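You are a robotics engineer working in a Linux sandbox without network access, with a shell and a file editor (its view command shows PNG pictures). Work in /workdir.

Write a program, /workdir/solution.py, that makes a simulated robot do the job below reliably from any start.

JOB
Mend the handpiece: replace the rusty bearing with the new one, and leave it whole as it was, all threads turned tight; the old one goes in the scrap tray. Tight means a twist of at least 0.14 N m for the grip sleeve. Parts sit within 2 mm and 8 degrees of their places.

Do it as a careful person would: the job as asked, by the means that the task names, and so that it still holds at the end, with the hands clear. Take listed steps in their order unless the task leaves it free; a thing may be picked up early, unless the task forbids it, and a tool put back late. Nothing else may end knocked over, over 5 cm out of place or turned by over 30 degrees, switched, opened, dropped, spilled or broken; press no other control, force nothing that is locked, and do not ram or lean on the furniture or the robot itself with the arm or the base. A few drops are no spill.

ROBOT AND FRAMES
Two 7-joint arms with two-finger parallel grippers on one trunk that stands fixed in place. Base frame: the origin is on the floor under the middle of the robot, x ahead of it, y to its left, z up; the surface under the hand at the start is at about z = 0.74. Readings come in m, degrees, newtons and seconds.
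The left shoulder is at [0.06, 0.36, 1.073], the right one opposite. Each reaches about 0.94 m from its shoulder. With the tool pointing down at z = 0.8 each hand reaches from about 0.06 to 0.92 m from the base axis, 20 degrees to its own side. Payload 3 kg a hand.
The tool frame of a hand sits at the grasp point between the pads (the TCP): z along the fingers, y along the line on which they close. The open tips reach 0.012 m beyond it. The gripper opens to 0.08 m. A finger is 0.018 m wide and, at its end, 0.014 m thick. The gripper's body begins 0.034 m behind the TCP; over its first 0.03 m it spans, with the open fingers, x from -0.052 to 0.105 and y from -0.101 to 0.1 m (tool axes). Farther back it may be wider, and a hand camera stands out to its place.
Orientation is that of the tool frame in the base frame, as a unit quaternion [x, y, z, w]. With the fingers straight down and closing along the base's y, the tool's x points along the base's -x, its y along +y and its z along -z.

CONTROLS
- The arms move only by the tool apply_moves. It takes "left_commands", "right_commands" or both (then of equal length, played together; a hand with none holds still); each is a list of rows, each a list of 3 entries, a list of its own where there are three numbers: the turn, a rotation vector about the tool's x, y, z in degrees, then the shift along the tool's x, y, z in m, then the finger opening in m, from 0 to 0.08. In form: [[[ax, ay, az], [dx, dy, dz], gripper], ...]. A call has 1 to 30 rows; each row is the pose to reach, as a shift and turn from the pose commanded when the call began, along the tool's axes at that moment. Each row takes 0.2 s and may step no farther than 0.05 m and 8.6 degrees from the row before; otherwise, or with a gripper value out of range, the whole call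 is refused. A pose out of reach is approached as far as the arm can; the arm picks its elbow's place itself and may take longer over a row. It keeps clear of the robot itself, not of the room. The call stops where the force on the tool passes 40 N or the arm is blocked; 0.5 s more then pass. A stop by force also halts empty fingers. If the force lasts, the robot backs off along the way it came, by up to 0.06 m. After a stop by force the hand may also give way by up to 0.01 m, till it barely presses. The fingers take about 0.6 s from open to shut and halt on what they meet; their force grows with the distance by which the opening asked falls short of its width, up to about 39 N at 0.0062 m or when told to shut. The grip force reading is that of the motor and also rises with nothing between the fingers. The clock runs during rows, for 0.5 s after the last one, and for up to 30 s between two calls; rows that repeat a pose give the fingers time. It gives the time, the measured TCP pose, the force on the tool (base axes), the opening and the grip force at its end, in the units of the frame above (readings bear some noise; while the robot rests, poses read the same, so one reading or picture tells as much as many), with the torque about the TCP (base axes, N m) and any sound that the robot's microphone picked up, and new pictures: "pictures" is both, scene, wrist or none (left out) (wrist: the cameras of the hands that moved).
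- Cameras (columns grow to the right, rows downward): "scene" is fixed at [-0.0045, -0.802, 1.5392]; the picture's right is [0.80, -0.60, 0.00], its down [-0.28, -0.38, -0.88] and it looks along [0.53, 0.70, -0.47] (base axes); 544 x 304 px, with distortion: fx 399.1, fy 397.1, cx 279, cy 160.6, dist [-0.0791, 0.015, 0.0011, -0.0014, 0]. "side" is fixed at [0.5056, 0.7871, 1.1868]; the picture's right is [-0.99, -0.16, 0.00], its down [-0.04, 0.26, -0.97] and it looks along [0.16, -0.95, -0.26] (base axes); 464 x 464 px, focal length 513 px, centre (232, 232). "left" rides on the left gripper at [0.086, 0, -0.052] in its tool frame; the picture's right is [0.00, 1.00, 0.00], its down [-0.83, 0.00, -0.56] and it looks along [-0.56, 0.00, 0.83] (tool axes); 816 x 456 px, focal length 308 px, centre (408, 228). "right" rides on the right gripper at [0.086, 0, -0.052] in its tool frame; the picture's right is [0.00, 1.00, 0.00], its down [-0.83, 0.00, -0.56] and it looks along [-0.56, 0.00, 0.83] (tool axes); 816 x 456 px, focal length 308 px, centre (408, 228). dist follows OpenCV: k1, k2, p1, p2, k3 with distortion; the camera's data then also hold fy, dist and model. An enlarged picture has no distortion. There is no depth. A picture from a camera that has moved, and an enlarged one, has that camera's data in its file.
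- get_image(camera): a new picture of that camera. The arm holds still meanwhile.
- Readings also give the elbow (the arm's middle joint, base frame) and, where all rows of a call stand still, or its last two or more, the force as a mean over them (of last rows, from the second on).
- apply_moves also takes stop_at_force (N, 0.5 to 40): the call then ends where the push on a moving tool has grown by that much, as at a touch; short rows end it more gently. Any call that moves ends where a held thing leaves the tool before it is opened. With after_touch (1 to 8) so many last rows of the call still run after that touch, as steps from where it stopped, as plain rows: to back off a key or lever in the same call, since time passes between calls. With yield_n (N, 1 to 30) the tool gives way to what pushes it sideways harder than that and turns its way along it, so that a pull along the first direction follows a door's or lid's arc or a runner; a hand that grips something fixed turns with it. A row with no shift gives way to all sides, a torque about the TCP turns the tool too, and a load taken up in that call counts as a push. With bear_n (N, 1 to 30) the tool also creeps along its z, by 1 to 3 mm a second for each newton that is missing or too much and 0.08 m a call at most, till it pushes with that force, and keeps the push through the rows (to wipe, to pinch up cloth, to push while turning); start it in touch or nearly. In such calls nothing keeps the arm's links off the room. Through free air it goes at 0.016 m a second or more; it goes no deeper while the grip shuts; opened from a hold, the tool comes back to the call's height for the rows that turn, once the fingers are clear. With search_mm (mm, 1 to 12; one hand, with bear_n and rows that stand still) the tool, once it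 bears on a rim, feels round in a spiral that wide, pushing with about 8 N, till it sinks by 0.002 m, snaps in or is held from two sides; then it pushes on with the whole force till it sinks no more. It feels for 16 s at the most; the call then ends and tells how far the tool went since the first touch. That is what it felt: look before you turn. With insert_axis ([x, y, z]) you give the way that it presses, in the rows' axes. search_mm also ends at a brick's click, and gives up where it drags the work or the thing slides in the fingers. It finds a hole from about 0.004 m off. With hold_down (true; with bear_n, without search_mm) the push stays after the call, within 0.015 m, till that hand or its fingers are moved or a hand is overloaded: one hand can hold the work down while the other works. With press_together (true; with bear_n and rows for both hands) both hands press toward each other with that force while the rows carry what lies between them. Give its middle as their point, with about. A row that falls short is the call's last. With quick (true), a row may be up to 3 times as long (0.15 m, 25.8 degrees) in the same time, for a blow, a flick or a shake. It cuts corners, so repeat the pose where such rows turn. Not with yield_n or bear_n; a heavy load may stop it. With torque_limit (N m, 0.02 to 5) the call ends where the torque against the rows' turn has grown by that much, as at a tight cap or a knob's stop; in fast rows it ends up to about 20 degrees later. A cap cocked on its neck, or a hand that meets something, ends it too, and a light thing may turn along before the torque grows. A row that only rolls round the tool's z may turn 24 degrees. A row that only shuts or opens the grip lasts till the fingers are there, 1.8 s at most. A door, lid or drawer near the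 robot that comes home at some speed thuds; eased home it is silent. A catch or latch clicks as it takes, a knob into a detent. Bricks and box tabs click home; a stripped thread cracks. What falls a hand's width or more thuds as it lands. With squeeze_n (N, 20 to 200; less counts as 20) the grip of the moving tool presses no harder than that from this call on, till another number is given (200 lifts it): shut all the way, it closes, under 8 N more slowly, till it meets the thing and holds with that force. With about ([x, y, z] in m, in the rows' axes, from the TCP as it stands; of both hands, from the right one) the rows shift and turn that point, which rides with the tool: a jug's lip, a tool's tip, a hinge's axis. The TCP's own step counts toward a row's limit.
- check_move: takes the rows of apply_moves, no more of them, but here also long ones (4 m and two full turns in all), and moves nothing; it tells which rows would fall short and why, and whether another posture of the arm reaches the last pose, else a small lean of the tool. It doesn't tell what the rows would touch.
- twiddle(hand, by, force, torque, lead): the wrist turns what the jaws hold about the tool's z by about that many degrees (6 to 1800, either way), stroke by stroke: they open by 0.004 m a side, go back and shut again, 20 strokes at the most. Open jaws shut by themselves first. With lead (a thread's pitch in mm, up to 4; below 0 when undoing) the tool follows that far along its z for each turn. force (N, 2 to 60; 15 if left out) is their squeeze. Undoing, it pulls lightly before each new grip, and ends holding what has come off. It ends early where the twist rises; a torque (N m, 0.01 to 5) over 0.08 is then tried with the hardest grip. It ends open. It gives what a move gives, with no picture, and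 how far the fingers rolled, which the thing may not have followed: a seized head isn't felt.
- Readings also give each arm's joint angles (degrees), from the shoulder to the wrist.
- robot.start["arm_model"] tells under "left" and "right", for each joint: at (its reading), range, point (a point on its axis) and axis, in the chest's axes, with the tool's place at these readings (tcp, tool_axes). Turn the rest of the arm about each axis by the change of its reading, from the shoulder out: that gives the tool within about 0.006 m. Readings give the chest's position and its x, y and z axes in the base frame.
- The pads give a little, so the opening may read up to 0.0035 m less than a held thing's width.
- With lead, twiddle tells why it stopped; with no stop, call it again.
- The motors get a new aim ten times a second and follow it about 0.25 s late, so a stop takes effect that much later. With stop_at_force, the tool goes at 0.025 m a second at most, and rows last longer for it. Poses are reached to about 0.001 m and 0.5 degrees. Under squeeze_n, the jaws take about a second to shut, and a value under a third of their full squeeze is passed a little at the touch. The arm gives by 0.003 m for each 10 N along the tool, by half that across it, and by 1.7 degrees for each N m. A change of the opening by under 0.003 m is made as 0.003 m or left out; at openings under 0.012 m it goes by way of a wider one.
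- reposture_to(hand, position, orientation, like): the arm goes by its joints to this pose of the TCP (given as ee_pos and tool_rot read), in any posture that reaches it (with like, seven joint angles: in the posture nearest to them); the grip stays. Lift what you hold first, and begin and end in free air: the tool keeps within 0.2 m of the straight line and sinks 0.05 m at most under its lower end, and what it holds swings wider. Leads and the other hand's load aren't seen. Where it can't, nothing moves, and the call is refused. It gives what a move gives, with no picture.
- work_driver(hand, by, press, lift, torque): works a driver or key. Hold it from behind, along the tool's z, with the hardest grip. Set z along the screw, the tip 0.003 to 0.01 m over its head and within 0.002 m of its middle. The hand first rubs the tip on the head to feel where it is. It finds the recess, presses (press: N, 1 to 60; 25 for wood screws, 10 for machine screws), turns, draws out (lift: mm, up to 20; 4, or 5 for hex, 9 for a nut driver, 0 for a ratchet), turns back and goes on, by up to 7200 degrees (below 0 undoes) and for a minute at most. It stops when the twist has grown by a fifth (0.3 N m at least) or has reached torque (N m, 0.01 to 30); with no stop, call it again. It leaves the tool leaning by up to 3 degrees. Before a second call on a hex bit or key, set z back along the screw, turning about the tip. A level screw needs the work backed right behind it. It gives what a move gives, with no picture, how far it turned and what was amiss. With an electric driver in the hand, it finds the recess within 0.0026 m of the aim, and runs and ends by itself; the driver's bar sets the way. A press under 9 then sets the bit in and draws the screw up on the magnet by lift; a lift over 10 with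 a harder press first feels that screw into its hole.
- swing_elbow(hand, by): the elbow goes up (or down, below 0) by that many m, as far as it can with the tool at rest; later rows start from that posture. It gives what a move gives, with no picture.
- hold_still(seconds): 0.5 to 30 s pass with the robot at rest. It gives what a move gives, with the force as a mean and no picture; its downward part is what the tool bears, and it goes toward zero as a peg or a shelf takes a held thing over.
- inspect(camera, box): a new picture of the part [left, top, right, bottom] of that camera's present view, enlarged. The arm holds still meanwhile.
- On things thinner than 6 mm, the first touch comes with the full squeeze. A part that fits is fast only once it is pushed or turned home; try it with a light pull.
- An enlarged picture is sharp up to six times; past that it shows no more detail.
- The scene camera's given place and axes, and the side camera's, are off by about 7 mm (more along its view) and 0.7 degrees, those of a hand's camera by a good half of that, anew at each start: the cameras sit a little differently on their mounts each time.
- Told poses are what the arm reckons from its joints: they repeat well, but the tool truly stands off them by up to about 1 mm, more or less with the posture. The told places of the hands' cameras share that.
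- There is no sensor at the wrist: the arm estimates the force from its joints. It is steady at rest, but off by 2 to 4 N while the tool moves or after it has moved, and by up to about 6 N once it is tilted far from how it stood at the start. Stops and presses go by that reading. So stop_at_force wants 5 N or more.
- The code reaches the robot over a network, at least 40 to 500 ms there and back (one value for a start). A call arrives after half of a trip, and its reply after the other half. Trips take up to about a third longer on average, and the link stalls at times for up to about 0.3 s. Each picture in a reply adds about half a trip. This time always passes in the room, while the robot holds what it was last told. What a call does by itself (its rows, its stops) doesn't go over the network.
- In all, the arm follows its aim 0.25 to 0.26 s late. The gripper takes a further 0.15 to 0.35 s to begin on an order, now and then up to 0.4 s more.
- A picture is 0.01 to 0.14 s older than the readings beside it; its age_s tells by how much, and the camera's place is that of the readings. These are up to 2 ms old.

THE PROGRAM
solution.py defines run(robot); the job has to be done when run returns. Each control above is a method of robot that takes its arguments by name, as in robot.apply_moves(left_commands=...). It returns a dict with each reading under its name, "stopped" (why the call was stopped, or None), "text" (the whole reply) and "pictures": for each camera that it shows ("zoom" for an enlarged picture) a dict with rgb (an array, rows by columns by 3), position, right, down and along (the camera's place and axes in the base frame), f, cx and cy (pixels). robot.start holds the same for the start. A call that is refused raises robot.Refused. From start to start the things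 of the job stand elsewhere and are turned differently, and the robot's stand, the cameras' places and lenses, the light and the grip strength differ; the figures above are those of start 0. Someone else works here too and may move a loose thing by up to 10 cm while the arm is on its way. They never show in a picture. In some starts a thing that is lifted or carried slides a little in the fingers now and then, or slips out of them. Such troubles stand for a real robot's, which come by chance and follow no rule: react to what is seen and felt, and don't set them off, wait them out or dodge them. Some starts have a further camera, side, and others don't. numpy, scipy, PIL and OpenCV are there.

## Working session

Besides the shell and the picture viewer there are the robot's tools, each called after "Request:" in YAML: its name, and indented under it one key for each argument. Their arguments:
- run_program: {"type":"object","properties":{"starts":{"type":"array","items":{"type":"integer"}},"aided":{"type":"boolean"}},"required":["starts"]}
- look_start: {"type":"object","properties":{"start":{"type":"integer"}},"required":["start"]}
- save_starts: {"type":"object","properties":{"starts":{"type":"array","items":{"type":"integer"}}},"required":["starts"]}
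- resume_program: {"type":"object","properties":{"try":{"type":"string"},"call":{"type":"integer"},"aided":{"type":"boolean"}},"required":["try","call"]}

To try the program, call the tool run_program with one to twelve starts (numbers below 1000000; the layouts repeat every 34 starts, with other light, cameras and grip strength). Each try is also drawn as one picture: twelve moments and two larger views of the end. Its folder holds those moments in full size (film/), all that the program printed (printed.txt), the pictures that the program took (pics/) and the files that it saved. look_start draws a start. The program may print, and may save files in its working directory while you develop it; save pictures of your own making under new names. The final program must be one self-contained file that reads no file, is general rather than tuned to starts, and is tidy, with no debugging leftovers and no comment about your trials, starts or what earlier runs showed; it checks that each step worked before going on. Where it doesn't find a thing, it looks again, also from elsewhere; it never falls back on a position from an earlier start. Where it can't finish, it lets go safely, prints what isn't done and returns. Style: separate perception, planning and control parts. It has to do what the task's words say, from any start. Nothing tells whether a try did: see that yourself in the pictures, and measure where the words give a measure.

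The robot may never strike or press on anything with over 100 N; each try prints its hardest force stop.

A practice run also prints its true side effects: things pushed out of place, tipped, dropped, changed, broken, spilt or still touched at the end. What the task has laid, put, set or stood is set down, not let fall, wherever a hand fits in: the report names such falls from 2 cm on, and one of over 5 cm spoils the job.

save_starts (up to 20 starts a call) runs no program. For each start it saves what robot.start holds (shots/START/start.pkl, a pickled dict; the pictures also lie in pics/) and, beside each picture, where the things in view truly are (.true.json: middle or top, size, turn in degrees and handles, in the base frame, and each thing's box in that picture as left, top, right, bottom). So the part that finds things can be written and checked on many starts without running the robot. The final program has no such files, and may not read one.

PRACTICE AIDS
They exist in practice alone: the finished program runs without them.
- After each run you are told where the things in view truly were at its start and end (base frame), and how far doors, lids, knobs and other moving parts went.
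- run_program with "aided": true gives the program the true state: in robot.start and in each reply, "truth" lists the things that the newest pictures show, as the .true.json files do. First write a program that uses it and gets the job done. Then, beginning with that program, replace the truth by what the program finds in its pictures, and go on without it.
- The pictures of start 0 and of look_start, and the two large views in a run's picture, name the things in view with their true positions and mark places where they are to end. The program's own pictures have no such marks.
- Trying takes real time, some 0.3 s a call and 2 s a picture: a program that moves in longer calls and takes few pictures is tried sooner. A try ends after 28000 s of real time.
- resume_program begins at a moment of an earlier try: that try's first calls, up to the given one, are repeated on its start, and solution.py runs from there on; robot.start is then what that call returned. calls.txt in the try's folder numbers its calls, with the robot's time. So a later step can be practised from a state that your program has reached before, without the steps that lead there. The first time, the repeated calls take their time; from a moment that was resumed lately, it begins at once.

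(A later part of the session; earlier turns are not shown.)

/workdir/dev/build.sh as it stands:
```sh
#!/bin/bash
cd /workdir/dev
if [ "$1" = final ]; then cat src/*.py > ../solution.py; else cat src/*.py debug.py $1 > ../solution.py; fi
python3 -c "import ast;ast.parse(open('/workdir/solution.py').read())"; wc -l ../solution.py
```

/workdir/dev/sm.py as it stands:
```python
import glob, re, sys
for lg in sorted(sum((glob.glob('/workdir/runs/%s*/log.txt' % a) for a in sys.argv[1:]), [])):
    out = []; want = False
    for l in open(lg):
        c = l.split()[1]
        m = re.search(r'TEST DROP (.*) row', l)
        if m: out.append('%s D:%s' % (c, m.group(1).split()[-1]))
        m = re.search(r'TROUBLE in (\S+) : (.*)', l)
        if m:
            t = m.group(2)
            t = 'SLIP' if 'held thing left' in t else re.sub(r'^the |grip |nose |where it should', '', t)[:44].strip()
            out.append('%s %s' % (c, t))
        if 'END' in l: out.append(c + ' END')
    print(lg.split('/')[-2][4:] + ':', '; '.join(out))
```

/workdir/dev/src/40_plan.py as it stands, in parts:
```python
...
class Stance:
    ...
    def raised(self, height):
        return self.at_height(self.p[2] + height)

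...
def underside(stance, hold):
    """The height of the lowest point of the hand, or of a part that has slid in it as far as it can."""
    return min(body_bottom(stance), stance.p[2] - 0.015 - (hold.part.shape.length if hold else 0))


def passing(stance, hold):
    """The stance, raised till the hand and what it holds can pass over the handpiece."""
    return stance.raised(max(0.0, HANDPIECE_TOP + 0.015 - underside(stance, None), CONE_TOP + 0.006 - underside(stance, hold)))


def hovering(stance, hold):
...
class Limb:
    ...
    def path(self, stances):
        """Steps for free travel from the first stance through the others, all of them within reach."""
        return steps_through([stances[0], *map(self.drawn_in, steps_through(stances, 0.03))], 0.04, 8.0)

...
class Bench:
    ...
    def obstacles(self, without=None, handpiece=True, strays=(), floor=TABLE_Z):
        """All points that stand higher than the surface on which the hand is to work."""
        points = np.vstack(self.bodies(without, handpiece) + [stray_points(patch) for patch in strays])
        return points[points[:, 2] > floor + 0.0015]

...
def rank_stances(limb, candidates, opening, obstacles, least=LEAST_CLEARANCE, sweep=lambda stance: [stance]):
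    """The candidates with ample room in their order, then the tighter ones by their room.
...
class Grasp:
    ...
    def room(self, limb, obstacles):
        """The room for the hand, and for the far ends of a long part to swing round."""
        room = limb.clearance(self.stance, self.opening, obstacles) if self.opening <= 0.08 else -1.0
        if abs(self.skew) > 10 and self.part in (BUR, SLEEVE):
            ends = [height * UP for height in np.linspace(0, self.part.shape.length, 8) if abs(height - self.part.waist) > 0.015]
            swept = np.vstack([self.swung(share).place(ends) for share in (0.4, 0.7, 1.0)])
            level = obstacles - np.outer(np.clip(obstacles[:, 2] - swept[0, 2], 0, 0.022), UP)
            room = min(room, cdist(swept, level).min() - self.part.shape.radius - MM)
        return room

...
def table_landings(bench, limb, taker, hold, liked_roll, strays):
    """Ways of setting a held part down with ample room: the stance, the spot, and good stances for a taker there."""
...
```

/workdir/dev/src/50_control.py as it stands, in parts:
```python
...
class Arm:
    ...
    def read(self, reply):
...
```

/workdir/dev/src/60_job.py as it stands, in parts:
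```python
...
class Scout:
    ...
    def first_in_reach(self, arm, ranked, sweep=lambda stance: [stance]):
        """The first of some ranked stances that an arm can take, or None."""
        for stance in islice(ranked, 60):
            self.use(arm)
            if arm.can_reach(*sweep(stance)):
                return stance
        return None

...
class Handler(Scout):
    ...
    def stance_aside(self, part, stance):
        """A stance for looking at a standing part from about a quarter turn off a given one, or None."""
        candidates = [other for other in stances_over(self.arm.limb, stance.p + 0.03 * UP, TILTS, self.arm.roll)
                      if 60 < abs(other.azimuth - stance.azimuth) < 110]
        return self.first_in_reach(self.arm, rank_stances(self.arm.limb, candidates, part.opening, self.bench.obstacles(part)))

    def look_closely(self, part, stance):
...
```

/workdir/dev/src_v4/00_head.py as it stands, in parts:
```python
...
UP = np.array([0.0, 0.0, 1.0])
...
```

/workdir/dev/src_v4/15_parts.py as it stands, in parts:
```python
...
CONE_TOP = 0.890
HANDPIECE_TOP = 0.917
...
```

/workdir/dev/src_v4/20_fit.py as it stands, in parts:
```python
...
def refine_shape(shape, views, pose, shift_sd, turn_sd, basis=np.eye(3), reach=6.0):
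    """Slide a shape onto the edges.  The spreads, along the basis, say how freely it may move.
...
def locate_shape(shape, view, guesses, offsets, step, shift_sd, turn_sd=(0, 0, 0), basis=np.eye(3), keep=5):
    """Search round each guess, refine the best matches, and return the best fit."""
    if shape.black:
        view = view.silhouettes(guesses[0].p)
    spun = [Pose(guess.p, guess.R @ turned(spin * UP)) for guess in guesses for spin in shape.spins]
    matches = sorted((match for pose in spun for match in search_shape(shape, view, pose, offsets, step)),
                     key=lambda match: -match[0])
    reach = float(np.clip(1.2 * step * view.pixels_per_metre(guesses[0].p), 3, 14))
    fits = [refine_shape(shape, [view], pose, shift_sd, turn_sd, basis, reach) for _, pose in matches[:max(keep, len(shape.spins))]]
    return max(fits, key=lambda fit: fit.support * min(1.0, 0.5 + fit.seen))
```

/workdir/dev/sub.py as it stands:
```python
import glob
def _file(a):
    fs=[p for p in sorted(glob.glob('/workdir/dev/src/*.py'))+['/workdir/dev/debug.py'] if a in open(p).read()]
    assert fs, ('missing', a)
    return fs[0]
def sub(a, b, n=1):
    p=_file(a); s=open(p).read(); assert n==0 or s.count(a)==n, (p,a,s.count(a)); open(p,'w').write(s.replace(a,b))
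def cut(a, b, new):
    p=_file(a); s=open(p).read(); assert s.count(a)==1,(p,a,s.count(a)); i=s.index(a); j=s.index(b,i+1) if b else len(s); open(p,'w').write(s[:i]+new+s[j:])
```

```bash
cd /workdir && sed -n 381,760p dev/src/60_job.py
```

```text
        arm.set_jaws(grasp.opening)
        arm.travel(hovering(grasp.stance, None))
        strays = self.glance(grasp.stance.p)
        grasp = (strays and self.choose_grasp(part, [arm], strays)) or grasp
        aside = self.stance_aside(part, grasp.stance) if part is BUR and grasp.pose.is_upright else None
        planes = [self.look_closely(part, lookout) for lookout in (aside, grasp.stance) if lookout]
        if aside and norm(np.cross(*planes)) > 0.5:
            self.bench.loose[part] = set_in_planes(self.bench.loose[part], part.waist, planes)
        grasp = grasp.following(self.bench.loose[part])
        if grasp is None or grasp.room(arm.limb, self.bench.around(part)) < LEAST_CLEARANCE / 2:
            grasp = self.grasp_or_make_room(part, arm)
        self.grip(grasp.stance, grasp.opening, grasp.hold)
        del self.bench.loose[part]
        arm.move(arm.stance.raised(0.025), speed=0.005 if part is BUR else 0.01)
        self.check_hold()

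    def spot_on_table(self, taker, strays=()):
        """A stance and a spot for setting the held part down where an arm can take it well, or None."""
        arm = self.arm
        for stance, spot, takes in islice(table_landings(self.bench, arm.limb, taker.limb, arm.hold, self.liked_roll, strays), 80):
            if arm.can_reach(stance) and (taker is not arm or any(map(arm.can_reach, takes))):
                return stance, spot
        return None

    def land(self, stance, spot):
        """Lower the held part onto a spot by feel, let go, and see that it rests there."""
        arm, part = self.arm, self.arm.hold.part
        stance, resting = placing(arm.hold, spot, stance.azimuth, stance.tilt)
        arm.travel(stance.raised(0.004))
        arm.feel_down(stance.raised(-0.0015), 3)
        self.let_go()
        self.bench.loose[part] = resting
        self.look_closely(part, arm.stance)

    def set_down(self, taker):
        """Put the held part on a bare spot, standing if it can be, where an arm can take it well."""
        arm, strays = self.arm, []
        for _ in range(3):
            stance, spot = needed(self.spot_on_table(taker, strays) or self.spot_on_table(taker),
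                                  f'there is no room to set the {arm.hold.part.name} down')
            arm.travel(hovering(stance, arm.hold))
            tilt, seen = placing_tilt(self.check_hold()), self.glance(spot)
            strays += seen
            in_the_way = seen and arm.limb.clearance(stance, arm.hold.part.opening,
                                                     self.bench.obstacles(strays=seen)) < AMPLE_CLEARANCE
            if abs(tilt - stance.tilt) < 4 and not in_the_way:
                break
        self.land(stance, spot)

    def lay_in_tray(self):
        """Lay the held part in the tray.  Returns False if the arm in use cannot get there."""
        self.find_tray()
        arm = self.arm
        stance = self.first_in_reach(arm, tray_landings(self.bench, arm.limb, arm.hold, self.liked_roll))
        if stance:
            spot = at_height(stance.pose.place(arm.hold.pose.place(arm.hold.part.shape.middle)), TRAY_FLOOR)
            arm.travel(hovering(stance, arm.hold))
            self.check_hold()
            self.land(stance, spot)
        return stance is not None

    def stance_at_block(self, tilts):
        limb, place = self.worker.limb, self.bench.bur_in_block().place(BUR.grip * UP)
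        candidates = stances_over(limb, place, tilts, self.liked_roll)
        return self.first_in_reach(self.worker, rank_stances(limb, candidates, BUR.opening, self.bench.obstacles()))

    def stow_bur(self):
        """Stand the held bur in the middle hole of its block.  Returns False if it does not get in there."""
        arm = self.arm
        if arm is not self.worker or not arm.hold.is_sound:
            return False
        self.find_block()
        stance = self.stance_at_block([arm.hold.tilt])
        if stance is None:
            return False
        hole = self.bench.block.place(HOLE_PLACES[1])
        arm.travel(self.carrying_to(stance.azimuth, hole + 0.02 * UP))
        self.check_hold()
        fit = locate_holes(arm.zoom(hole, 0.05), self.bench.block)
        if fit.support < 0.45:
            return False
        self.bench.block = fit.pose
        hole = aim = fit.pose.place(HOLE_PLACES[1])
        for _ in range(8):
            arm.settle(self.carrying_to(stance.azimuth, aim + 0.003 * UP))
            if arm.feel_down(self.carrying_to(stance.azimuth, aim - 0.004 * UP), 3.5, 0.001):
                break
            view = arm.zoom(hole, 0.04)
            tip = view.tool.place(locate_in_fingers(view, arm.hold)[0].foot)
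            rim = locate_holes(view, self.bench.block).pose.place(HOLE_PLACES[1])
            aim = at_height(view.tool.place(arm.hold.foot), hole[2]) + rim - view.on_level(view.project(tip), hole[2])
            arm.move(arm.stance.raised(0.005))
        else:
            return False
        bottom = self.carrying_to(stance.azimuth, aim - HOLE_DEPTH * UP)
        arm.feel_down(bottom, 3.5, 0.003)
        if arm.pose.p[2] > bottom.p[2] + 0.003:
            arm.move(bottom.raised(HOLE_DEPTH + 0.005), speed=0.005)
            return False
        self.let_go()
        self.bench.loose[BUR] = self.bench.bur_in_block()
        self.look_closely(BUR, arm.stance)
        return True

    def put_away(self, part):
        if not (part is BUR and self.stow_bur()):
            self.set_down(self.worker)

    def release(self):
        """Open the hand in use without letting anything fall, and raise it."""
        arm = self.arm
        if arm.is_loaded and arm.hold.part not in self.mounted:
            stance, _ = needed(self.spot_on_table(arm), f'there is no room to set the {arm.hold.part.name} down')
            arm.travel(hovering(stance, arm.hold))
            arm.feel_down(stance, 3, 0.002)
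        if arm.hold:
            self.let_go()
        arm.rise()


# ======================================================================================
# The job: work at the handpiece
# ======================================================================================

TIGHTENING_TORQUE = 0.3
THREAD_PITCH = 1.0      # in mm
ENTRY_SHIFTS = np.array([(0, 0, 0), (0, 0, 0), (1, 0, 0), (-1, 0, 0), (0, 1, 0), (0, -1, 0), (2, 0, 0), (-2, 0, 0)]) * MM


class Fitter(Handler):
    """Takes parts off the handpiece and puts them on."""

    def __init__(self, robot):
        super().__init__(robot)
        self.slack = set()      # the parts that still have to be turned tight or snapped in

    def grip_on_spindle(self, part, lowest=np.inf):
        """Grip a mounted part so that it can be pulled off, or brought down to a height."""
        self.use(self.worker)
        foot = at_height(self.axis, self.mounted[part])
        stance = self.post.at_height(max(foot[2] + part.grip, LOWEST_TCP_OVER_SPINDLE))
        if is_deep(part, min(foot[2], lowest)):
            stance = needed(self.stance_at_handpiece(foot[2] + 0.013, RING_TILT, RING_SWING),
                            f'there is no room to get at the {part.name}')
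            stance = stance.bringing(tip_edge(RING_TILT), foot - 0.002 * UP - MM * towards(stance.azimuth))
        elif part is BUR:
            at_block = self.stance_at_block(TILTS)
            stance = (at_block and self.stance_at_handpiece(stance.p[2], at_block.tilt)) or stance
        self.grip(stance, part.opening, Hold.of(part, stance.pose, Pose(foot)))

    def leave_on_spindle(self, part):
        """Let go of a part on the spindle and see where it is then."""
        height = self.arm.pose.place(self.arm.hold.foot)[2]
        self.let_go()
        if not self.sees_on_spindle(part, max(height, part.seat) + 0.012, 0.3):
            raise Trouble(f'the {part.name} is not seen on the spindle')

    def note_seat(self, part):
        """See how a part looks in its right place, before it is first touched."""
        if part.shape not in self.height_bias:
            self.sees_on_spindle(part, part.seat + 0.012, 0.3)
            bias = self.mounted[part] - part.seat
            self.height_bias[part.shape] = bias if abs(bias) < 0.002 else 0.0
            self.mounted[part] = part.seat

    def take_off(self, part):
        """Take a part off the handpiece and lift it clear."""
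        arm = self.worker
        self.note_seat(part)
        for _ in range(3):
            if is_deep(part, self.mounted[part]):
                self.grip_on_spindle(part)
                arm.wring(arm.stance, self.axis, RING_SWING, arm.aim.p[2] + 0.022, 0.00004)
                self.leave_on_spindle(part)
        if is_deep(part, self.mounted[part]):
            raise Trouble(f'the {part.name} does not come up the spindle')
        self.grip_on_spindle(part)
        self.slack |= {part} & {SLEEVE, CONE, BUR}
        stance = arm.stance
        clear_z = stance.p[2] + max(part.mouth, SPINDLE_TOP) - self.mounted[part] + 0.003
        if part in BEARINGS:
            arm.wring(stance, self.axis, SWING, clear_z, 0.000035)
            for _ in range(3):
                if arm.pose.p[2] < clear_z - 0.002:
                    arm.wring(stance, self.axis, SWING, arm.aim.p[2] + 0.004, 0.000035)
        else:
            if part is SLEEVE:
                if not arm.twiddle_until('come off', by=-1800, lead=-THREAD_PITCH):
                    raise Trouble('the grip sleeve does not come off its thread')
            arm.move(arm.stance.raised(0.02), speed=0.002, free=False)
        arm.move(arm.stance.at_height(max(clear_z, arm.aim.p[2]) + 0.007), speed=0.008)
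        del self.mounted[part]
        self.check_hold()

    def entry_azimuth(self):
        """The azimuth from which the worker can fit the part as it is held now, or None."""
        hold = self.arm.hold
        if self.arm is not self.worker or not hold.is_sound:
            return None
        if abs(hold.tilt) < 3:
            return self.post.azimuth
        part = hold.part
        stance = self.stance_at_handpiece(part.seat + part.grip, hold.tilt, SWING if part in BEARINGS else 0)
        return stance and stance.azimuth

    def fetch(self, part):
        """Bring a part over the spindle with a hold from which it can be fitted.  Returns the hand's azimuth."""
        for _ in range(5):
            if self.arm.hold is None:
                self.pick_up(part, self.worker)
            tilt, azimuth = self.arm.hold.tilt, self.entry_azimuth()
            if azimuth is not None:
                self.arm.cross_to(self.carrying_to(azimuth, at_height(self.axis, SPINDLE_TOP)))
                if self.check_hold().is_sound and abs(self.arm.hold.tilt - tilt) < 5:
                    return azimuth
            self.set_down(self.worker)
        raise Trouble(f'no good hold is to be had on the {part.name}')

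    def enter(self, part, azimuth):
        """Start the held part on the spindle.  Returns whether it went on."""
        arm = self.arm
        for shift in ENTRY_SHIFTS @ turned(azimuth * UP).T:
            mouth = self.carrying_to(azimuth, at_height(self.axis + shift, max(part.mouth, SPINDLE_TOP)))
            arm.settle(mouth.raised(0.006))
            if part in BEARINGS:
                arm.move(mouth.raised(0.001), speed=0.003)
                arm.wring(mouth, self.axis, SWING, mouth.p[2] - 0.009, 0.00002)
                went_on = arm.pose.p[2] < mouth.p[2] - 0.002
            else:
                depth = max(part.mouth, SPINDLE_TOP) - max(min(part.mouth, SPINDLE_TOP) - 0.005, part.seat + 0.006)
                went_on = arm.feel_down(mouth.raised(-depth), 6, 0.002)
            if went_on:
                self.mounted[part] = arm.pose.place(arm.hold.foot)[2]
                return True
            arm.move(mouth.raised(0.008), speed=0.005)
            if not self.check_hold().is_sound:
                break
        return False

    def drive(self, part):
        """Bring a part that is held on the spindle as near to its seat as this hold allows, and let go."""
        arm = self.arm
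        stance = arm.stance
        seated = stance.raised(part.seat - stance.pose.place(arm.hold.foot)[2])
        if part in BEARINGS and stance.tilt > RING_TILT - 5:
            arm.wring(stance, self.axis, RING_SWING, seated.p[2] - 0.008, 0.00003)
        elif part in BEARINGS:
            arm.wring(stance, self.axis, SWING, max(seated.p[2] - 0.007, LOWEST_TCP_OVER_SPINDLE), 0.00003)
        elif part is SLEEVE:
            arm.feel_down(seated, 5, 0.003)
            centred = abs(stance.tilt) < 1.5 and norm((stance.p - self.axis)[:2]) < 0.001
            if centred and arm.twiddle_until('torque asked', by=1800, lead=THREAD_PITCH, torque=TIGHTENING_TORQUE):
                self.slack.discard(part)
        elif part in (CONE, BUR):
            with suppress(Trouble):     # the force may pass its limit just as the catch snaps
                arm.feel_down(seated.raised(-0.005), 32 if part is CONE else 24, 0.002)
            if arm.clicked:
                self.slack.discard(part)
            elif arm.lag < 3 * arm.GIVE and not arm.stopped:
                del self.mounted[part]
                arm.hold = replace(arm.hold, askew=True)
                self.set_down(arm)
                raise Trouble(f'the {part.name} has gone down beside its place')
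        else:
            arm.feel_down(seated.at_height(max(seated.p[2], LOWEST_TCP_OVER_SPINDLE)), 4, 0.004)
        self.leave_on_spindle(part)

    def is_home(self, part, tolerance):
        return part not in self.slack and self.mounted[part] - part.seat < (0.0025 if part is SPRING else tolerance)


# ======================================================================================
# The job: its steps
# ======================================================================================

LIKED_ROLLS = (0, 0, -60, 60, -120, 0, -60, 60, -120, 0)      # one for each attempt at a step


class Job(Fitter):
    """The steps.  Each goes on from wherever its part is, so that it can be tried again after trouble."""

    def lay_aside(self, part):
        if part in self.mounted:
            self.take_off(part)
        if self.arm.hold:
            self.put_away(part)

    def move_aside(self, part):
        if self.arm.hold is None:
            self.pick_up(part, self.worker)
        self.set_down(self.worker)

    def scrap(self, part):
        if part in self.mounted:
            self.take_off(part)
        arm = self.worker
        for _ in range(4):
            if self.bench.in_tray(part):
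                return
            if self.arm.hold is None:
                self.pick_up(part, arm)
            if not self.lay_in_tray():
                arm = self.other(self.arm)
                self.set_down(arm)
        raise Trouble('the tray cannot be got at')

    def check_scrapped(self, part):
        if self.bench.in_tray(part):
            self.find_tray()
            if not self.sees_resting(part, self.bench.loose[part], 0.012):
                self.find(part, self.bench.tray.p)
        self.scrap(part)

    def fit(self, part):
        if part not in self.mounted:
            if not self.enter(part, self.fetch(part)):
                self.put_away(part)
                raise Trouble(f'the {part.name} does not go onto the spindle')
            self.drive(part)
        for _ in range(3):
            if self.is_home(part, 0.001 if part in BEARINGS else 0.0018):
                return
            self.grip_on_spindle(part, part.seat)
            self.drive(part)
        if not self.is_home(part, 0.0018):
            self.take_off(part)
            raise Trouble(f'the {part.name} does not go home')

    def recover(self, part):
        """Get the hand into free air, and find out where a part has got to."""
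        arm = self.arm
        if arm.is_loaded and part not in self.mounted:
            arm.rise()
            with suppress(Trouble):
                self.check_hold()
                return
        self.release()
        self.find(part, self.bench.loose[part].p if part in self.bench.loose else arm.pose.p)

    def persist(self, step, *part):
        for attempt, self.liked_roll in enumerate(LIKED_ROLLS):
            try:
                if attempt and part:
                    self.recover(*part)
                return step(*part)
            except Trouble as trouble:
                if isinstance(trouble, DeadEnd) or attempt == len(LIKED_ROLLS) - 1:
                    raise

    def run(self):
        steps = [('find the things on the table', self.survey)]
        steps += [(f'take the {part.name} off', self.lay_aside, part) for part in STACK[:0:-1]]
        steps += [('put the rusty bearing in the scrap tray', self.scrap, RUSTY_BEARING)]
        steps += [(f'fit the {part.name}', self.fit, part) for part in (NEW_BEARING, *STACK[1:])]
        steps += [('see that the rusty bearing is in the scrap tray', self.check_scrapped, RUSTY_BEARING)]
        while steps:
            try:
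                self.persist(*steps[0][1:])
                steps.pop(0)
            except InTheWay as need:
                steps.insert(0, (f'move the {need.part.name} out of the way', self.move_aside, need.part))
            except Trouble as trouble:
                print(f'Gave up: {trouble}.')
                print('Not done: ' + '; '.join(name for name, *_ in steps) + '.')
                break
        if self.arm is not None:
            with suppress(Trouble):
                self.release()
            with suppress(Trouble):
                self.retire(self.arm)


def run(robot):
    Job(robot).run()
```

```bash
cd /workdir && python3 - <<'E'
import sys; sys.path.insert(0,'dev')
exec(open('dev/sub.py').read())
sub("""    fits = [refine_shape(shape, [view], pose, shift_sd, turn_sd, basis, reach) for _, pose in matches[:max(keep, len(shape.spins))]]
""","""    fits = [refine_shape(shape, [view], pose, shift_sd, turn_sd, basis, reach)
            for _, pose in matches[:max(keep, len(shape.spins))]]
""")
sub("""    return stance.raised(max(0.0, HANDPIECE_TOP + 0.015 - underside(stance, None), CONE_TOP + 0.006 - underside(stance, hold)))
""","""    return stance.raised(max(0.0, HANDPIECE_TOP + 0.015 - underside(stance, None),
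                             CONE_TOP + 0.006 - underside(stance, hold)))
""")
sub("""            ends = [height * UP for height in np.linspace(0, self.part.shape.length, 8) if abs(height - self.part.waist) > 0.015]
""","""            heights = np.linspace(0, self.part.shape.length, 8)
            ends = np.outer(heights[abs(heights - self.part.waist) > 0.015], UP)
""")
sub("""        return self.first_in_reach(self.arm, rank_stances(self.arm.limb, candidates, part.opening, self.bench.obstacles(part)))
""","""        ranked = rank_stances(self.arm.limb, candidates, part.opening, self.bench.obstacles(part))
        return self.first_in_reach(self.arm, ranked)
""")
sub("""        for stance, spot, takes in islice(table_landings(self.bench, arm.limb, taker.limb, arm.hold, self.liked_roll, strays), 80):
""","""        landings = table_landings(self.bench, arm.limb, taker.limb, arm.hold, self.liked_roll, strays)
        for stance, spot, takes in islice(landings, 80):
""")
E
dev/build.sh && python3 dev/undef.py; cat dev/debug.py | head -170
```

```text
2596 ../solution.py
undefined []
unused []
unknown attrs []
long lines []


# ---- development tracing ----
import functools, traceback
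np.set_printoptions(precision=4, suppress=True, linewidth=200)
class _D: t = 0; truth = {}; n = 0; job = None; depth = 0; calls = 0
_KEY = {'bur': 'grinding bur', 'nose cone': 'nose cone', 'grip sleeve': 'grip sleeve', 'front bearing': 'red', 'spring': 'prel', 'spacer': 'brass', 'rusty bearing': 'rusty', 'new bearing': 'bearing'}
def _tr(part):
    for k, t in _D.truth.items():
        if k.startswith(_KEY[part.name]): return t
_D.file = open('log.txt', 'w'); _D.said = 0; _D.say = 0
def _log(*a):
    print('%6.1f c%d' % (_D.t, _D.calls) + ' ' * _D.depth, *a, file=_D.file, flush=True)
    if str(a[0]).startswith('TROUBLE') and _D.said < _D.say: _D.said += 1; print('c%d' % _D.calls, ' '.join(map(str, a[1:]))[:110])
class _Spy:
    def __init__(s, r): s._r = r; s.start = r.start; s.Refused = r.Refused
    def __getattr__(s, k):
        f = getattr(s._r, k)
        def g(**kw):
            _D.calls += 1
            r = f(**kw); _D.t = r.get('time_s', _D.t)
            if k == 'check_move':
                if 'every row' not in r['text']: _log('  check:', r['text'][:130].replace('\n', ' '))
                return r
            if r.get('truth'): _D.truth.update({t['name']: t for t in r['truth'] if 'centre' in t})
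            x = [l[:150] for l in r['text'].split('\n') if l.startswith(('heard', 'stopped', 'fingers rolled')) or 'out of reach' in l]
            if x or r.get('stopped'): _log('  !', x or r['stopped'][:150])
            return r
        return g
def _trace(cls, name, post=None, quiet=False):
    f = getattr(cls, name)
    @functools.wraps(f)
    def g(s, *a, **k):
        nm = ' '.join(x.name for x in a if isinstance(x, Part))
        if not quiet: _log('>', name, nm)
        _D.depth += 1
        try: r = f(s, *a, **k)
        except Trouble as e:
            if not getattr(e, 'told', 0): _log('TROUBLE in', name, ':', str(e)[:160]); e.told = 1
            raise
        finally: _D.depth -= 1
        if post: _log(' ', name, nm, post(s, r, *a))
        return r
    setattr(cls, name, g)
def _overlay(view, shape, pose, tag):
    im = ((abs(view.rgb) / 255) ** 0.7 * 255).astype(np.uint8)[:, :, ::-1].copy()
    _, px, _ = projected_outline(shape, pose, view)
    for (u, v), ok in zip(px, view.shows(px)):
        if abs(u) < 5000 and abs(v) < 5000: cv2.circle(im, (int(round(u * 16)), int(round(v * 16))), 16, (0, 255, 255) if ok else (255, 0, 255), -1, cv2.LINE_AA, 4)
    im = im[::-1, ::-1].copy(); cv2.putText(im, tag, (190, 22), 0, 0.7, (0, 0, 255), 2)
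    _D.n += 1; cv2.imwrite('o%03d.jpg' % _D.n, im)
    import pickle
    pickle.dump(dict(png=cv2.imencode('.png', view.rgb.astype(np.uint8))[1], blind=cv2.imencode('.png', view.blind)[1], told=(view.told.p, view.told.R), camera=(view.camera.p, view.camera.R), f=view.f, centre=view.centre, tint=view.table_tint, truth=_D.truth, pose=(pose.p, pose.R)), open('o%03d.pkl' % _D.n, 'wb'))
_ls = locate_shape
def locate_shape(shape, view, *a, **k):
    fit = _ls(shape, view, *a, **k)
    parts = [p for p in (BUR, CONE, SLEEVE, FRONT_BEARING, SPRING, SPACER, RUSTY_BEARING, NEW_BEARING) if p.shape is shape or (p is BUR and shape is SUNK_BUR) or (p is SPRING and shape is HELD_SPRING)]
    nm = parts[0].name if parts else 'wire'; c = fit.pose.place(shape.middle); e = ''
    ts = [t for t in map(_tr, parts) if t]
    if ts:
        t = min(ts, key=lambda t: norm(c - t['centre'])); e = 'err %s tilt %s' % (((c - t['centre']) * 1e3).round(1), t['tilt'])
    _overlay(view, shape, fit.pose, 'c%d %s %.2f' % (_D.calls, nm, fit.support))
    _log('   fit o%03d %s sup %.2f seen %.2f at %s lean %.1f %s' % (_D.n, nm, fit.support, fit.seen, fit.pose.p, angle_between(fit.pose.axis, UP), e))
    return fit
_st = lambda a: 'p %s lag %.1f w %.4f' % (a.pose.p, a.lag * 1e3, a.width)
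_sn = lambda s: s and 'az %.0f tilt %.0f p %s' % (s.azimuth, s.tilt, s.p)
for _n in ('survey', 'lay_aside', 'fit', 'take_off', 'set_down', 'pick_up', 'stow_bur', 'scrap', 'check_scrapped', 'search', 'recover', 'find', 'drive', 'lay_in_tray', 'release', 'look_around', 'move_aside'):
    _trace(Job, _n)
_trace(Job, 'check_hold', lambda s, r: 'foot %s tilt %.1f w %.4f' % ((r.foot * 1e3).round(1), r.tilt, s.arm.width), True)
_trace(Job, 'find_axis', lambda s, r, *a: '%s %s mount %s %.2f' % (r, s.arm.side, s.arm.mount_error.p, s.arm.mount_support), True)
_trace(Job, 'grip', lambda s, r, *a: s.arm.side + ' ' + _st(s.arm) + ' q3 %.0f q7 %.0f tilt %.0f' % (s.arm.elbow_turn, s.arm.roll, a[0].tilt), True)
_trace(Job, 'is_home', lambda s, r, p, t: '%s off %.1f' % (r, (s.mounted[p] - p.seat) * 1e3), True)
_trace(Job, 'stance_aside', lambda s, r, *a: _sn(r), True)
_sp = set_in_planes
def set_in_planes(*a):
    r = _sp(*a); _log('   lean by planes', r.axis * 57.3, 'cross %.2f' % norm(np.cross(*a[2])), _tr(BUR) and _tr(BUR)['tilt']); return r
_trace(Job, 'enter', lambda s, r, *a: r); _trace(Job, 'nudge')
_trace(Job, 'identify', lambda s, r, *a: '%s at %s' % (r, a[1]), True)
_trace(Job, 'spot_on_table', lambda s, r, *a: r and _sn(r[0]), True)
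_trace(Job, 'choose_grasp', lambda s, r, *a: r and _sn(r.stance) + ' skew %d shift %.0f off %.0f hold %.0f %s room %.1f' % (r.skew, r.shift * 1e3, r.offset * 1e3, r.hold.tilt, s.arm.side, 1e3 * r.room(s.arm.limb, s.bench.around(r.part))), True)
_trace(Arm, 'feel_down', lambda s, r, *a: '%s to %.4f %s' % (r, a[0].p[2], _st(s)), True)
_trace(Arm, 'raise_elbow', lambda s, r: 'q3 %.0f' % s.elbow_turn); _trace(Arm, 'wring', lambda s, r, *a: _st(s), True)
_so = stands_out
def stands_out(*a):
    r = _so(*a); _log('   stands_out %.2f' % r); return r
_fs = find_strays
def find_strays(views, bodies, centre, reach, finder):
    r = _fs(views, bodies, centre, reach, finder)
    if r:
        v = views[-1].ignoring(bodies); im = ((v.rgb / 255) ** 0.7 * 255).astype(np.uint8)[:, :, ::-1].copy(); im[v.blind > 0] //= 2
        for p in r: cv2.polylines(im, [v.project(p.pose.place([(a * p.length / 2, b * p.width / 2, 0) for a, b in ((1, 1), (1, -1), (-1, -1), (-1, 1))])).astype(np.int32)], True, (0, 255, 255), 1)
        _D.n += 1; cv2.imwrite('o%03d.jpg' % _D.n, im[::-1, ::-1])
        _log('   strays o%03d' % _D.n, ['%s %.0fx%.0f' % (p.pose.p[:2].round(3), p.length * 1e3, p.width * 1e3) for p in r])
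    return r
import pickle, os
_PARTS = {p.name: p for p in (*STACK, NEW_BEARING)}
class _Pk(pickle.Pickler):
    def persistent_id(s, o):
        if isinstance(o, Part): return ('part', o.name)
        if isinstance(o, Shape): return ('shape', next(n for n, p in _PARTS.items() if p.shape is o))
        if isinstance(o, _Spy): return ('robot', 0)
        if isinstance(o, type) and o.__module__ == Pose.__module__ and globals().get(o.__name__) is o: return ('class', o.__name__)
class _Up(pickle.Unpickler):
    def persistent_load(s, i):
        return {'part': lambda n: _PARTS[n], 'shape': lambda n: _PARTS[n].shape, 'robot': lambda n: _D.spy, 'class': lambda n: globals()[n]}[i[0]](i[1])
_D.step = 0; _D.skip = 0; _D.only = 99; _D.resume = None; _D.recovering = False
def _snap(job):
    with open('s%04d.pkl' % _D.calls, 'wb') as f: _Pk(f).dump((job, _D.step, _D.calls))
_persist = Job.persist
def _persist2(s, step, part=None):
    if part is None: return _persist(s, step)
    _D.step += 1
    if _D.step < _D.skip or _D.step >= _D.skip + _D.only: return
    _snap(s)
    if _D.recovering: _D.recovering = False; s.recover(part)
    return _persist(s, step, part)
Job.persist = _persist2
_recover = Job.recover
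def _recover2(s, part):
    _snap(s); return _recover(s, part)
Job.recover = _recover2
_DROPS = []     # (method, part name, height of the TCP or None, shift in xy)
def _dropper(name):
    f = getattr(Job, name)
    def g(s, *a, **k):
        for d in list(_DROPS):
            if s.arm.hold and d[:2] == (name, s.arm.hold.part.name):
                _DROPS.remove(d); arm = s.arm
                st = arm.stance; st = replace(st, p=at_height(s.axis + d[3], d[2]), tilt=d[4] if len(d) > 4 else st.tilt); arm.travel(st)
                _log('TEST DROP', d); arm.set_jaws(arm.hold.part.opening); arm.play([arm.stance] * 5); arm.rise(); arm.set_jaws(0.0)
        return f(s, *a, **k)
    setattr(Job, name, g)
for _n in ('set_down', 'stow_bur', 'lay_in_tray', 'entry_azimuth'): _dropper(_n)
_D.drop_p = 0; _D.salt = 0; _D.dropped = {}; _D.most = 2; _D.parts = None
_cross = Arm.cross_to
def _cross2(s, goal):
    if _D.drop_p and s.is_loaded and _D.dropped.get(s.hold.part.name, 0) < _D.most and (not _D.parts or s.hold.part.name in _D.parts):
        steps = s.limb.path([s.stance, *route(s.stance, goal, s.hold)])
        if len(steps) > 6 and _D.rng.random() < _D.drop_p:
            k = int(_D.rng.integers(4, min(len(steps), 22) + 1)); nm = s.hold.part.name
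            _D.dropped[nm] = _D.dropped.get(nm, 0) + 1
            cmd = s.commands([t.pose for t in steps[:k]]); rows = list(cmd.values())[0]
            for r in rows[k - 3:]: r[2] = min(s.width + 0.02, 0.08)
            s.read(s.call('apply_moves', **cmd)); s.trust_reading(); s.opening = rows[-1][2]
            _log('TEST DROP', nm, 'row %d/%d' % (k, len(steps)), s.pose.p); s.set_jaws(0.0)
            e = Trouble('test drop'); e.told = 1; raise e
    return _cross(s, goal)
Arm.cross_to = _cross2
def run(robot):
    _D.spy = _Spy(robot); _D.rng = np.random.default_rng([_D.salt, 0 if _D.resume else int(np.sum(robot.start['pictures']['left']['rgb'], dtype=np.int64))])
    try:
        if _D.resume:
            job, _D.skip, _D.calls = _Up(open(_D.resume, 'rb')).load(); job.survey = lambda: None; job.__dict__.setdefault('moved_aside', set()); [a.__dict__.setdefault('elbow_turn', 0) for a in job.arms]
            _snap0 = _snap
            globals()['_snap'] = lambda j: None
        else: job = Job(_D.spy)
        job.run()
    except Exception: print(traceback.format_exc())
    _log('END')
```

Request:
run_program:
  starts: [115,116,117,118,119,120,121,122,123,124,125,126]
  aided: true

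```text
start 115: the program ran to its end; ended at 1029 s after 559 calls; force stops 0; side effects: none; picture: runs/059_start115/film.png
truly, at the start (base frame, m): bearing middle [0.758, -0.092, 0.743], turned 128.0 degrees; grip sleeve middle [0.74, 0.07, 0.842], turned -90.0 degrees; nose cone middle [0.74, 0.07, 0.877], turned -90.0 degrees; grinding bur middle [0.74, 0.07, 0.892], turned -90.0 degrees; scrap tray top [0.633, -0.068, 0.744], turned 142.0 degrees; scrap tray middle [0.633, -0.068, 0.751], turned 142.0 degrees
truly, at the end (base frame, m): bearing middle [0.74, 0.07, 0.829], turned -56.0 degrees; grip sleeve middle [0.74, 0.07, 0.842], turned -92.0 degrees; nose cone middle [0.74, 0.07, 0.877], turned -91.0 degrees; grinding bur middle [0.74, 0.07, 0.892], turned -102.0 degrees; rusty bearing middle [0.635, -0.07, 0.747], turned -49.0 degrees; scrap tray top [0.633, -0.068, 0.744], turned 142.0 degrees

start 116: the program ran to its end; ended at 1171 s after 690 calls; force stops 0; side effects: none; picture: runs/059_start116/film.png
truly, at the start (base frame, m): bearing middle [0.688, 0.052, 0.743], turned 152.0 degrees; grip sleeve middle [0.74, 0.17, 0.842], turned -90.0 degrees; nose cone middle [0.74, 0.17, 0.877], turned -90.0 degrees; grinding bur middle [0.74, 0.17, 0.892], turned -90.0 degrees; scrap tray top [0.75, -0.08, 0.744], turned -90.0 degrees
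truly, at the end (base frame, m): bearing middle [0.74, 0.17, 0.829], turned 175.0 degrees; grip sleeve middle [0.74, 0.17, 0.842], turned -84.0 degrees; nose cone middle [0.74, 0.17, 0.877], turned -90.0 degrees; grinding bur middle [0.74, 0.17, 0.892], turned -94.0 degrees; rusty bearing middle [0.737, -0.079, 0.747], turned 113.0 degrees; scrap tray top [0.75, -0.08, 0.744], turned -90.0 degrees

start 117: the program ran to its end; ended at 12651 s after 6297 calls; force stops 0; side effects: none; picture: runs/059_start117/film.png
truly, at the start (base frame, m): bearing middle [0.701, 0.123, 0.743], turned -135.0 degrees; grip sleeve middle [0.79, 0.22, 0.842], turned -90.0 degrees; nose cone middle [0.79, 0.22, 0.877], turned -90.0 degrees; grinding bur middle [0.79, 0.22, 0.892], turned -90.0 degrees; scrap tray top [0.86, 0.109, 0.744], turned 161.0 degrees
truly, at the end (base frame, m): bearing middle [0.701, 0.123, 0.743], turned -135.0 degrees; brass spacer middle [0.529, 0.223, 0.746], turned -161.0 degrees; preload spring middle [0.604, 0.074, 0.745], turned -172.0 degrees; red bearing middle [0.588, 0.297, 0.743], turned 179.0 degrees; grip sleeve middle [0.681, 0.372, 0.767], turned -161.0 degrees; nose cone middle [0.619, 0.178, 0.753], turned -159.0 degrees; grinding bur middle [0.685, 0.269, 0.742], turned -64.0 degrees; rusty bearing middle [0.79, 0.22, 0.849], turned -90.0 degrees; scrap tray top [0.859, 0.11, 0.744], turned 161.0 degrees
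Gave up: the spring cannot be got at.
Not done: move the spring out of the way; move the rusty bearing out of the way; move the bur out of the way; put the rusty bearing in the scrap tray; fit the new bearing; fit the spacer; fit the spring; fit the front bearing; fit the grip sleeve; fit the nose cone; fit the bur; see that the rusty bearing is in the scrap tray.

start 118: the program ran to its end; ended at 1060 s after 615 calls; force stops 0; side effects: none; picture: runs/059_start118/film.png
truly, at the start (base frame, m): bearing middle [0.802, 0.06, 0.743], turned 31.0 degrees; grip sleeve middle [0.69, 0.07, 0.842], turned -90.0 degrees; nose cone middle [0.69, 0.07, 0.877], turned -90.0 degrees; grinding bur middle [0.69, 0.07, 0.892], turned -90.0 degrees; scrap tray top [0.727, -0.107, 0.744], turned -97.0 degrees; bur block middle [0.77, 0.27, 0.75], turned -90.0 degrees
truly, at the end (base frame, m): bearing middle [0.69, 0.07, 0.829], turned -24.0 degrees; grip sleeve middle [0.69, 0.07, 0.842], turned -94.0 degrees; nose cone middle [0.69, 0.07, 0.877], turned -92.0 degrees; grinding bur middle [0.69, 0.07, 0.892], turned -166.0 degrees; rusty bearing middle [0.724, -0.106, 0.747], turned 83.0 degrees; scrap tray top [0.727, -0.107, 0.744], turned -97.0 degrees

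start 119: the program ran to its end; ended at 1103 s after 592 calls; force stops 0; side effects: none; picture: runs/059_start119/film.png
truly, at the start (base frame, m): bearing middle [0.682, 0.157, 0.743], turned -34.0 degrees; grip sleeve middle [0.74, 0.07, 0.842], turned -90.0 degrees; nose cone middle [0.74, 0.07, 0.877], turned -90.0 degrees; grinding bur middle [0.74, 0.07, 0.892], turned -90.0 degrees; scrap tray top [0.666, -0.165, 0.744], turned 110.0 degrees; scrap tray middle [0.666, -0.165, 0.751], turned 110.0 degrees
truly, at the end (base frame, m): bearing middle [0.74, 0.07, 0.829], turned -10.0 degrees; grip sleeve middle [0.74, 0.07, 0.842], turned -91.0 degrees; nose cone middle [0.74, 0.07, 0.877], turned -91.0 degrees; grinding bur middle [0.74, 0.07, 0.892], turned -98.0 degrees; rusty bearing middle [0.665, -0.165, 0.747], turned 125.0 degrees; scrap tray top [0.666, -0.165, 0.744], turned 110.0 degrees

start 120: the program ran to its end; ended at 1151 s after 573 calls; force stops 0; side effects: none; picture: runs/059_start120/film.png
truly, at the start (base frame, m): bearing middle [0.664, 0.113, 0.743], turned 43.0 degrees; grip sleeve middle [0.74, 0.12, 0.842], turned -90.0 degrees; nose cone middle [0.74, 0.12, 0.877], turned -90.0 degrees; grinding bur middle [0.74, 0.12, 0.892], turned -90.0 degrees; scrap tray top [0.67, -0.112, 0.744], turned -85.0 degrees; scrap tray middle [0.67, -0.112, 0.751], turned -85.0 degrees
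truly, at the end (base frame, m): bearing middle [0.74, 0.12, 0.829], turned 3.0 degrees; grip sleeve middle [0.74, 0.12, 0.842], turned -87.0 degrees; nose cone middle [0.74, 0.12, 0.877], turned -91.0 degrees; rusty bearing middle [0.671, -0.113, 0.747], turned -91.0 degrees; scrap tray top [0.67, -0.112, 0.744], turned -85.0 degrees

start 121: the program ran to its end; ended at 1062 s after 553 calls; force stops 0; side effects: none; picture: runs/059_start121/film.png
truly, at the start (base frame, m): bearing middle [0.632, 0.098, 0.743], turned -62.0 degrees; grip sleeve middle [0.74, 0.22, 0.842], turned -90.0 degrees; nose cone middle [0.74, 0.22, 0.877], turned -90.0 degrees; grinding bur middle [0.74, 0.22, 0.892], turned -90.0 degrees; scrap tray top [0.779, 0.068, 0.744], turned 40.0 degrees; scrap tray middle [0.779, 0.068, 0.751], turned 40.0 degrees
truly, at the end (base frame, m): bearing middle [0.74, 0.22, 0.829], turned -55.0 degrees; grip sleeve middle [0.74, 0.22, 0.842], turned -80.0 degrees; nose cone middle [0.74, 0.22, 0.877], turned -87.0 degrees; grinding bur middle [0.74, 0.22, 0.892], turned -86.0 degrees; rusty bearing middle [0.781, 0.068, 0.747], turned -84.0 degrees; scrap tray top [0.779, 0.068, 0.744], turned 40.0 degrees

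start 122: the program ran to its end; ended at 1142 s after 578 calls; force stops 0; side effects: none; picture: runs/059_start122/film.png
truly, at the start (base frame, m): bearing middle [0.724, 0.17, 0.743], turned 3.0 degrees; grip sleeve middle [0.69, 0.07, 0.842], turned -90.0 degrees; nose cone middle [0.69, 0.07, 0.877], turned -90.0 degrees; grinding bur middle [0.69, 0.07, 0.892], turned -90.0 degrees; scrap tray top [0.58, -0.105, 0.744], turned 5.0 degrees; scrap tray middle [0.58, -0.105, 0.751], turned 5.0 degrees
truly, at the end (base frame, m): bearing middle [0.69, 0.07, 0.829], turned 22.0 degrees; grip sleeve middle [0.69, 0.07, 0.842], turned -93.0 degrees; nose cone middle [0.69, 0.07, 0.877], turned -92.0 degrees; grinding bur middle [0.69, 0.07, 0.892], turned -102.0 degrees; rusty bearing middle [0.578, -0.102, 0.747], turned 176.0 degrees; scrap tray top [0.58, -0.105, 0.744], turned 5.0 degrees

start 123: the program ran to its end; ended at 1255 s after 587 calls; force stops 0; side effects: none; picture: runs/059_start123/film.png
truly, at the start (base frame, m): bearing middle [0.666, 0.227, 0.743], turned 50.0 degrees; grip sleeve middle [0.79, 0.17, 0.842], turned -90.0 degrees; nose cone middle [0.79, 0.17, 0.877], turned -90.0 degrees; grinding bur middle [0.79, 0.17, 0.892], turned -90.0 degrees; scrap tray top [0.764, -0.057, 0.744], turned -152.0 degrees; scrap tray middle [0.764, -0.057, 0.751], turned -152.0 degrees; leaflet middle [0.97, 0.041, 0.873], turned -89.0 degrees
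truly, at the end (base frame, m): bearing middle [0.79, 0.17, 0.829], turned 89.0 degrees; grip sleeve middle [0.79, 0.17, 0.842], turned -83.0 degrees; nose cone middle [0.79, 0.17, 0.877], turned -89.0 degrees; grinding bur middle [0.79, 0.17, 0.892], turned -92.0 degrees; rusty bearing middle [0.76, -0.049, 0.747], turned -123.0 degrees; scrap tray top [0.764, -0.057, 0.744], turned -152.0 degrees

start 124: the program ran to its end; ended at 1147 s after 551 calls; force stops 0; side effects: none; picture: runs/059_start124/film.png
truly, at the start (base frame, m): bearing middle [0.833, 0.068, 0.743], turned -171.0 degrees; grip sleeve middle [0.79, 0.17, 0.842], turned -90.0 degrees; nose cone middle [0.79, 0.17, 0.877], turned -90.0 degrees; grinding bur middle [0.79, 0.17, 0.892], turned -90.0 degrees; scrap tray top [0.753, -0.056, 0.744], turned -88.0 degrees; scrap tray middle [0.753, -0.056, 0.751], turned -88.0 degrees
truly, at the end (base frame, m): bearing middle [0.79, 0.17, 0.829], turned -48.0 degrees; grip sleeve middle [0.79, 0.17, 0.842], turned -83.0 degrees; nose cone middle [0.79, 0.17, 0.877], turned -90.0 degrees; grinding bur middle [0.79, 0.17, 0.892], turned -93.0 degrees; rusty bearing middle [0.753, -0.055, 0.747], turned 115.0 degrees; scrap tray top [0.753, -0.056, 0.744], turned -88.0 degrees

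start 125: the program ran to its end; ended at 4308 s after 2388 calls; force stops 1, the hardest at 40 N; side effects: none; picture: runs/059_start125/film.png
truly, at the start (base frame, m): bearing middle [0.752, -0.093, 0.743], turned 11.0 degrees; grip sleeve middle [0.69, 0.07, 0.842], turned -90.0 degrees; nose cone middle [0.69, 0.07, 0.877], turned -90.0 degrees; grinding bur middle [0.69, 0.07, 0.892], turned -90.0 degrees; scrap tray top [0.7, -0.18, 0.744], turned -90.0 degrees; scrap tray middle [0.7, -0.18, 0.751], turned -90.0 degrees
truly, at the end (base frame, m): bearing middle [0.69, 0.07, 0.829], turned -63.0 degrees; grip sleeve middle [0.69, 0.07, 0.842], turned -96.0 degrees; nose cone middle [0.69, 0.07, 0.877], turned -92.0 degrees; grinding bur middle [0.555, 0.072, 0.742], turned -3.0 degrees; rusty bearing middle [0.693, -0.175, 0.747], turned 74.0 degrees; scrap tray top [0.7, -0.18, 0.744], turned -90.0 degrees
truly, parts that move: top case trolley drawer slides from 0 (shut) to 355 (open) mm: 0 at the start, 0 to 0 on the way, 0 at the end
Gave up: the bur has gone down beside its place.
Not done: fit the bur; see that the rusty bearing is in the scrap tray.

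start 126: the program ran to its end; ended at 1078 s after 550 calls; force stops 0; side effects: none; picture: runs/059_start126/film.png
truly, at the start (base frame, m): bearing middle [0.77, 0.024, 0.743], turned 67.0 degrees; grip sleeve middle [0.69, 0.12, 0.842], turned -90.0 degrees; nose cone middle [0.69, 0.12, 0.877], turned -90.0 degrees; grinding bur middle [0.69, 0.12, 0.892], turned -90.0 degrees; scrap tray top [0.613, -0.106, 0.744], turned -164.0 degrees; scrap tray middle [0.613, -0.106, 0.751], turned -164.0 degrees
truly, at the end (base frame, m): bearing middle [0.69, 0.12, 0.829], turned 47.0 degrees; grip sleeve middle [0.69, 0.12, 0.842], turned -89.0 degrees; nose cone middle [0.69, 0.12, 0.877], turned -92.0 degrees; grinding bur middle [0.69, 0.12, 0.892], turned -95.0 degrees; rusty bearing middle [0.614, -0.107, 0.747], turned -112.0 degrees; scrap tray top [0.613, -0.106, 0.744], turned -164.0 degrees
```

```bash
cd /workdir && python3 dev/sm.py 059 | cut -c1-700; grep -c raise_elbow runs/059*/log.txt
```

```text
start115: c142 SLIP; c559 END
start116: c365 spring cannot be made out in the fingers; c368 spring cannot be made out in the fingers; c436 spring does not rest; c690 END
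start117: c27 handpiece cannot be made out on its fixture; c52 handpiece cannot be made out on its fixture; c77 handpiece cannot be made out on its fixture; c236 SLIP; c270 cone cannot be made out in the fingers; c273 cone cannot be made out in the fingers; c352 sleeve cannot be made out in the fingers; c355 sleeve cannot be made out in the fingers; c428 front bearing cannot be made out in the fing; c431 front bearing cannot be made out in the fing; c496 spring cannot be made out in the fingers; c499 spring cannot be made out in the fingers; c566 spacer cannot be made out in the fingers; c569 spacer cannot be made out in the fingers; c647 rusty bearing is not seen on the spindle; c988 rusty 
start118: c518 SLIP; c615 END
start119: c317 spacer does not rest; c592 END
start120: c573 END
start121: c553 END
start122: c578 END
start123: c219 fingers did not close on the rusty bearing; c228 fingers did not close on the rusty bearing; c237 fingers did not close on the rusty bearing; c587 END
start124: c551 END
start125: c78 SLIP; c1037 left hand was stopped: stopped in row 2 (lef; c1375 SLIP; c1448 bur has gone down beside its place; c1541 bur has gone down beside its place; c1640 SLIP; c1974 fingers did not close on the bur; c2107 bur has gone down beside its place; c2177 bur has gone down beside its place; c2303 bur has gone down beside its place; c2385 bur has gone down beside its place; c2388 END
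start126: c550 END
runs/059_start115/log.txt:2
runs/059_start116/log.txt:2
runs/059_start117/log.txt:40
runs/059_start118/log.txt:2
runs/059_start119/log.txt:2
runs/059_start120/log.txt:2
runs/059_start121/log.txt:0
runs/059_start122/log.txt:2
runs/059_start123/log.txt:2
runs/059_start124/log.txt:0
runs/059_start125/log.txt:20
runs/059_start126/log.txt:2
```

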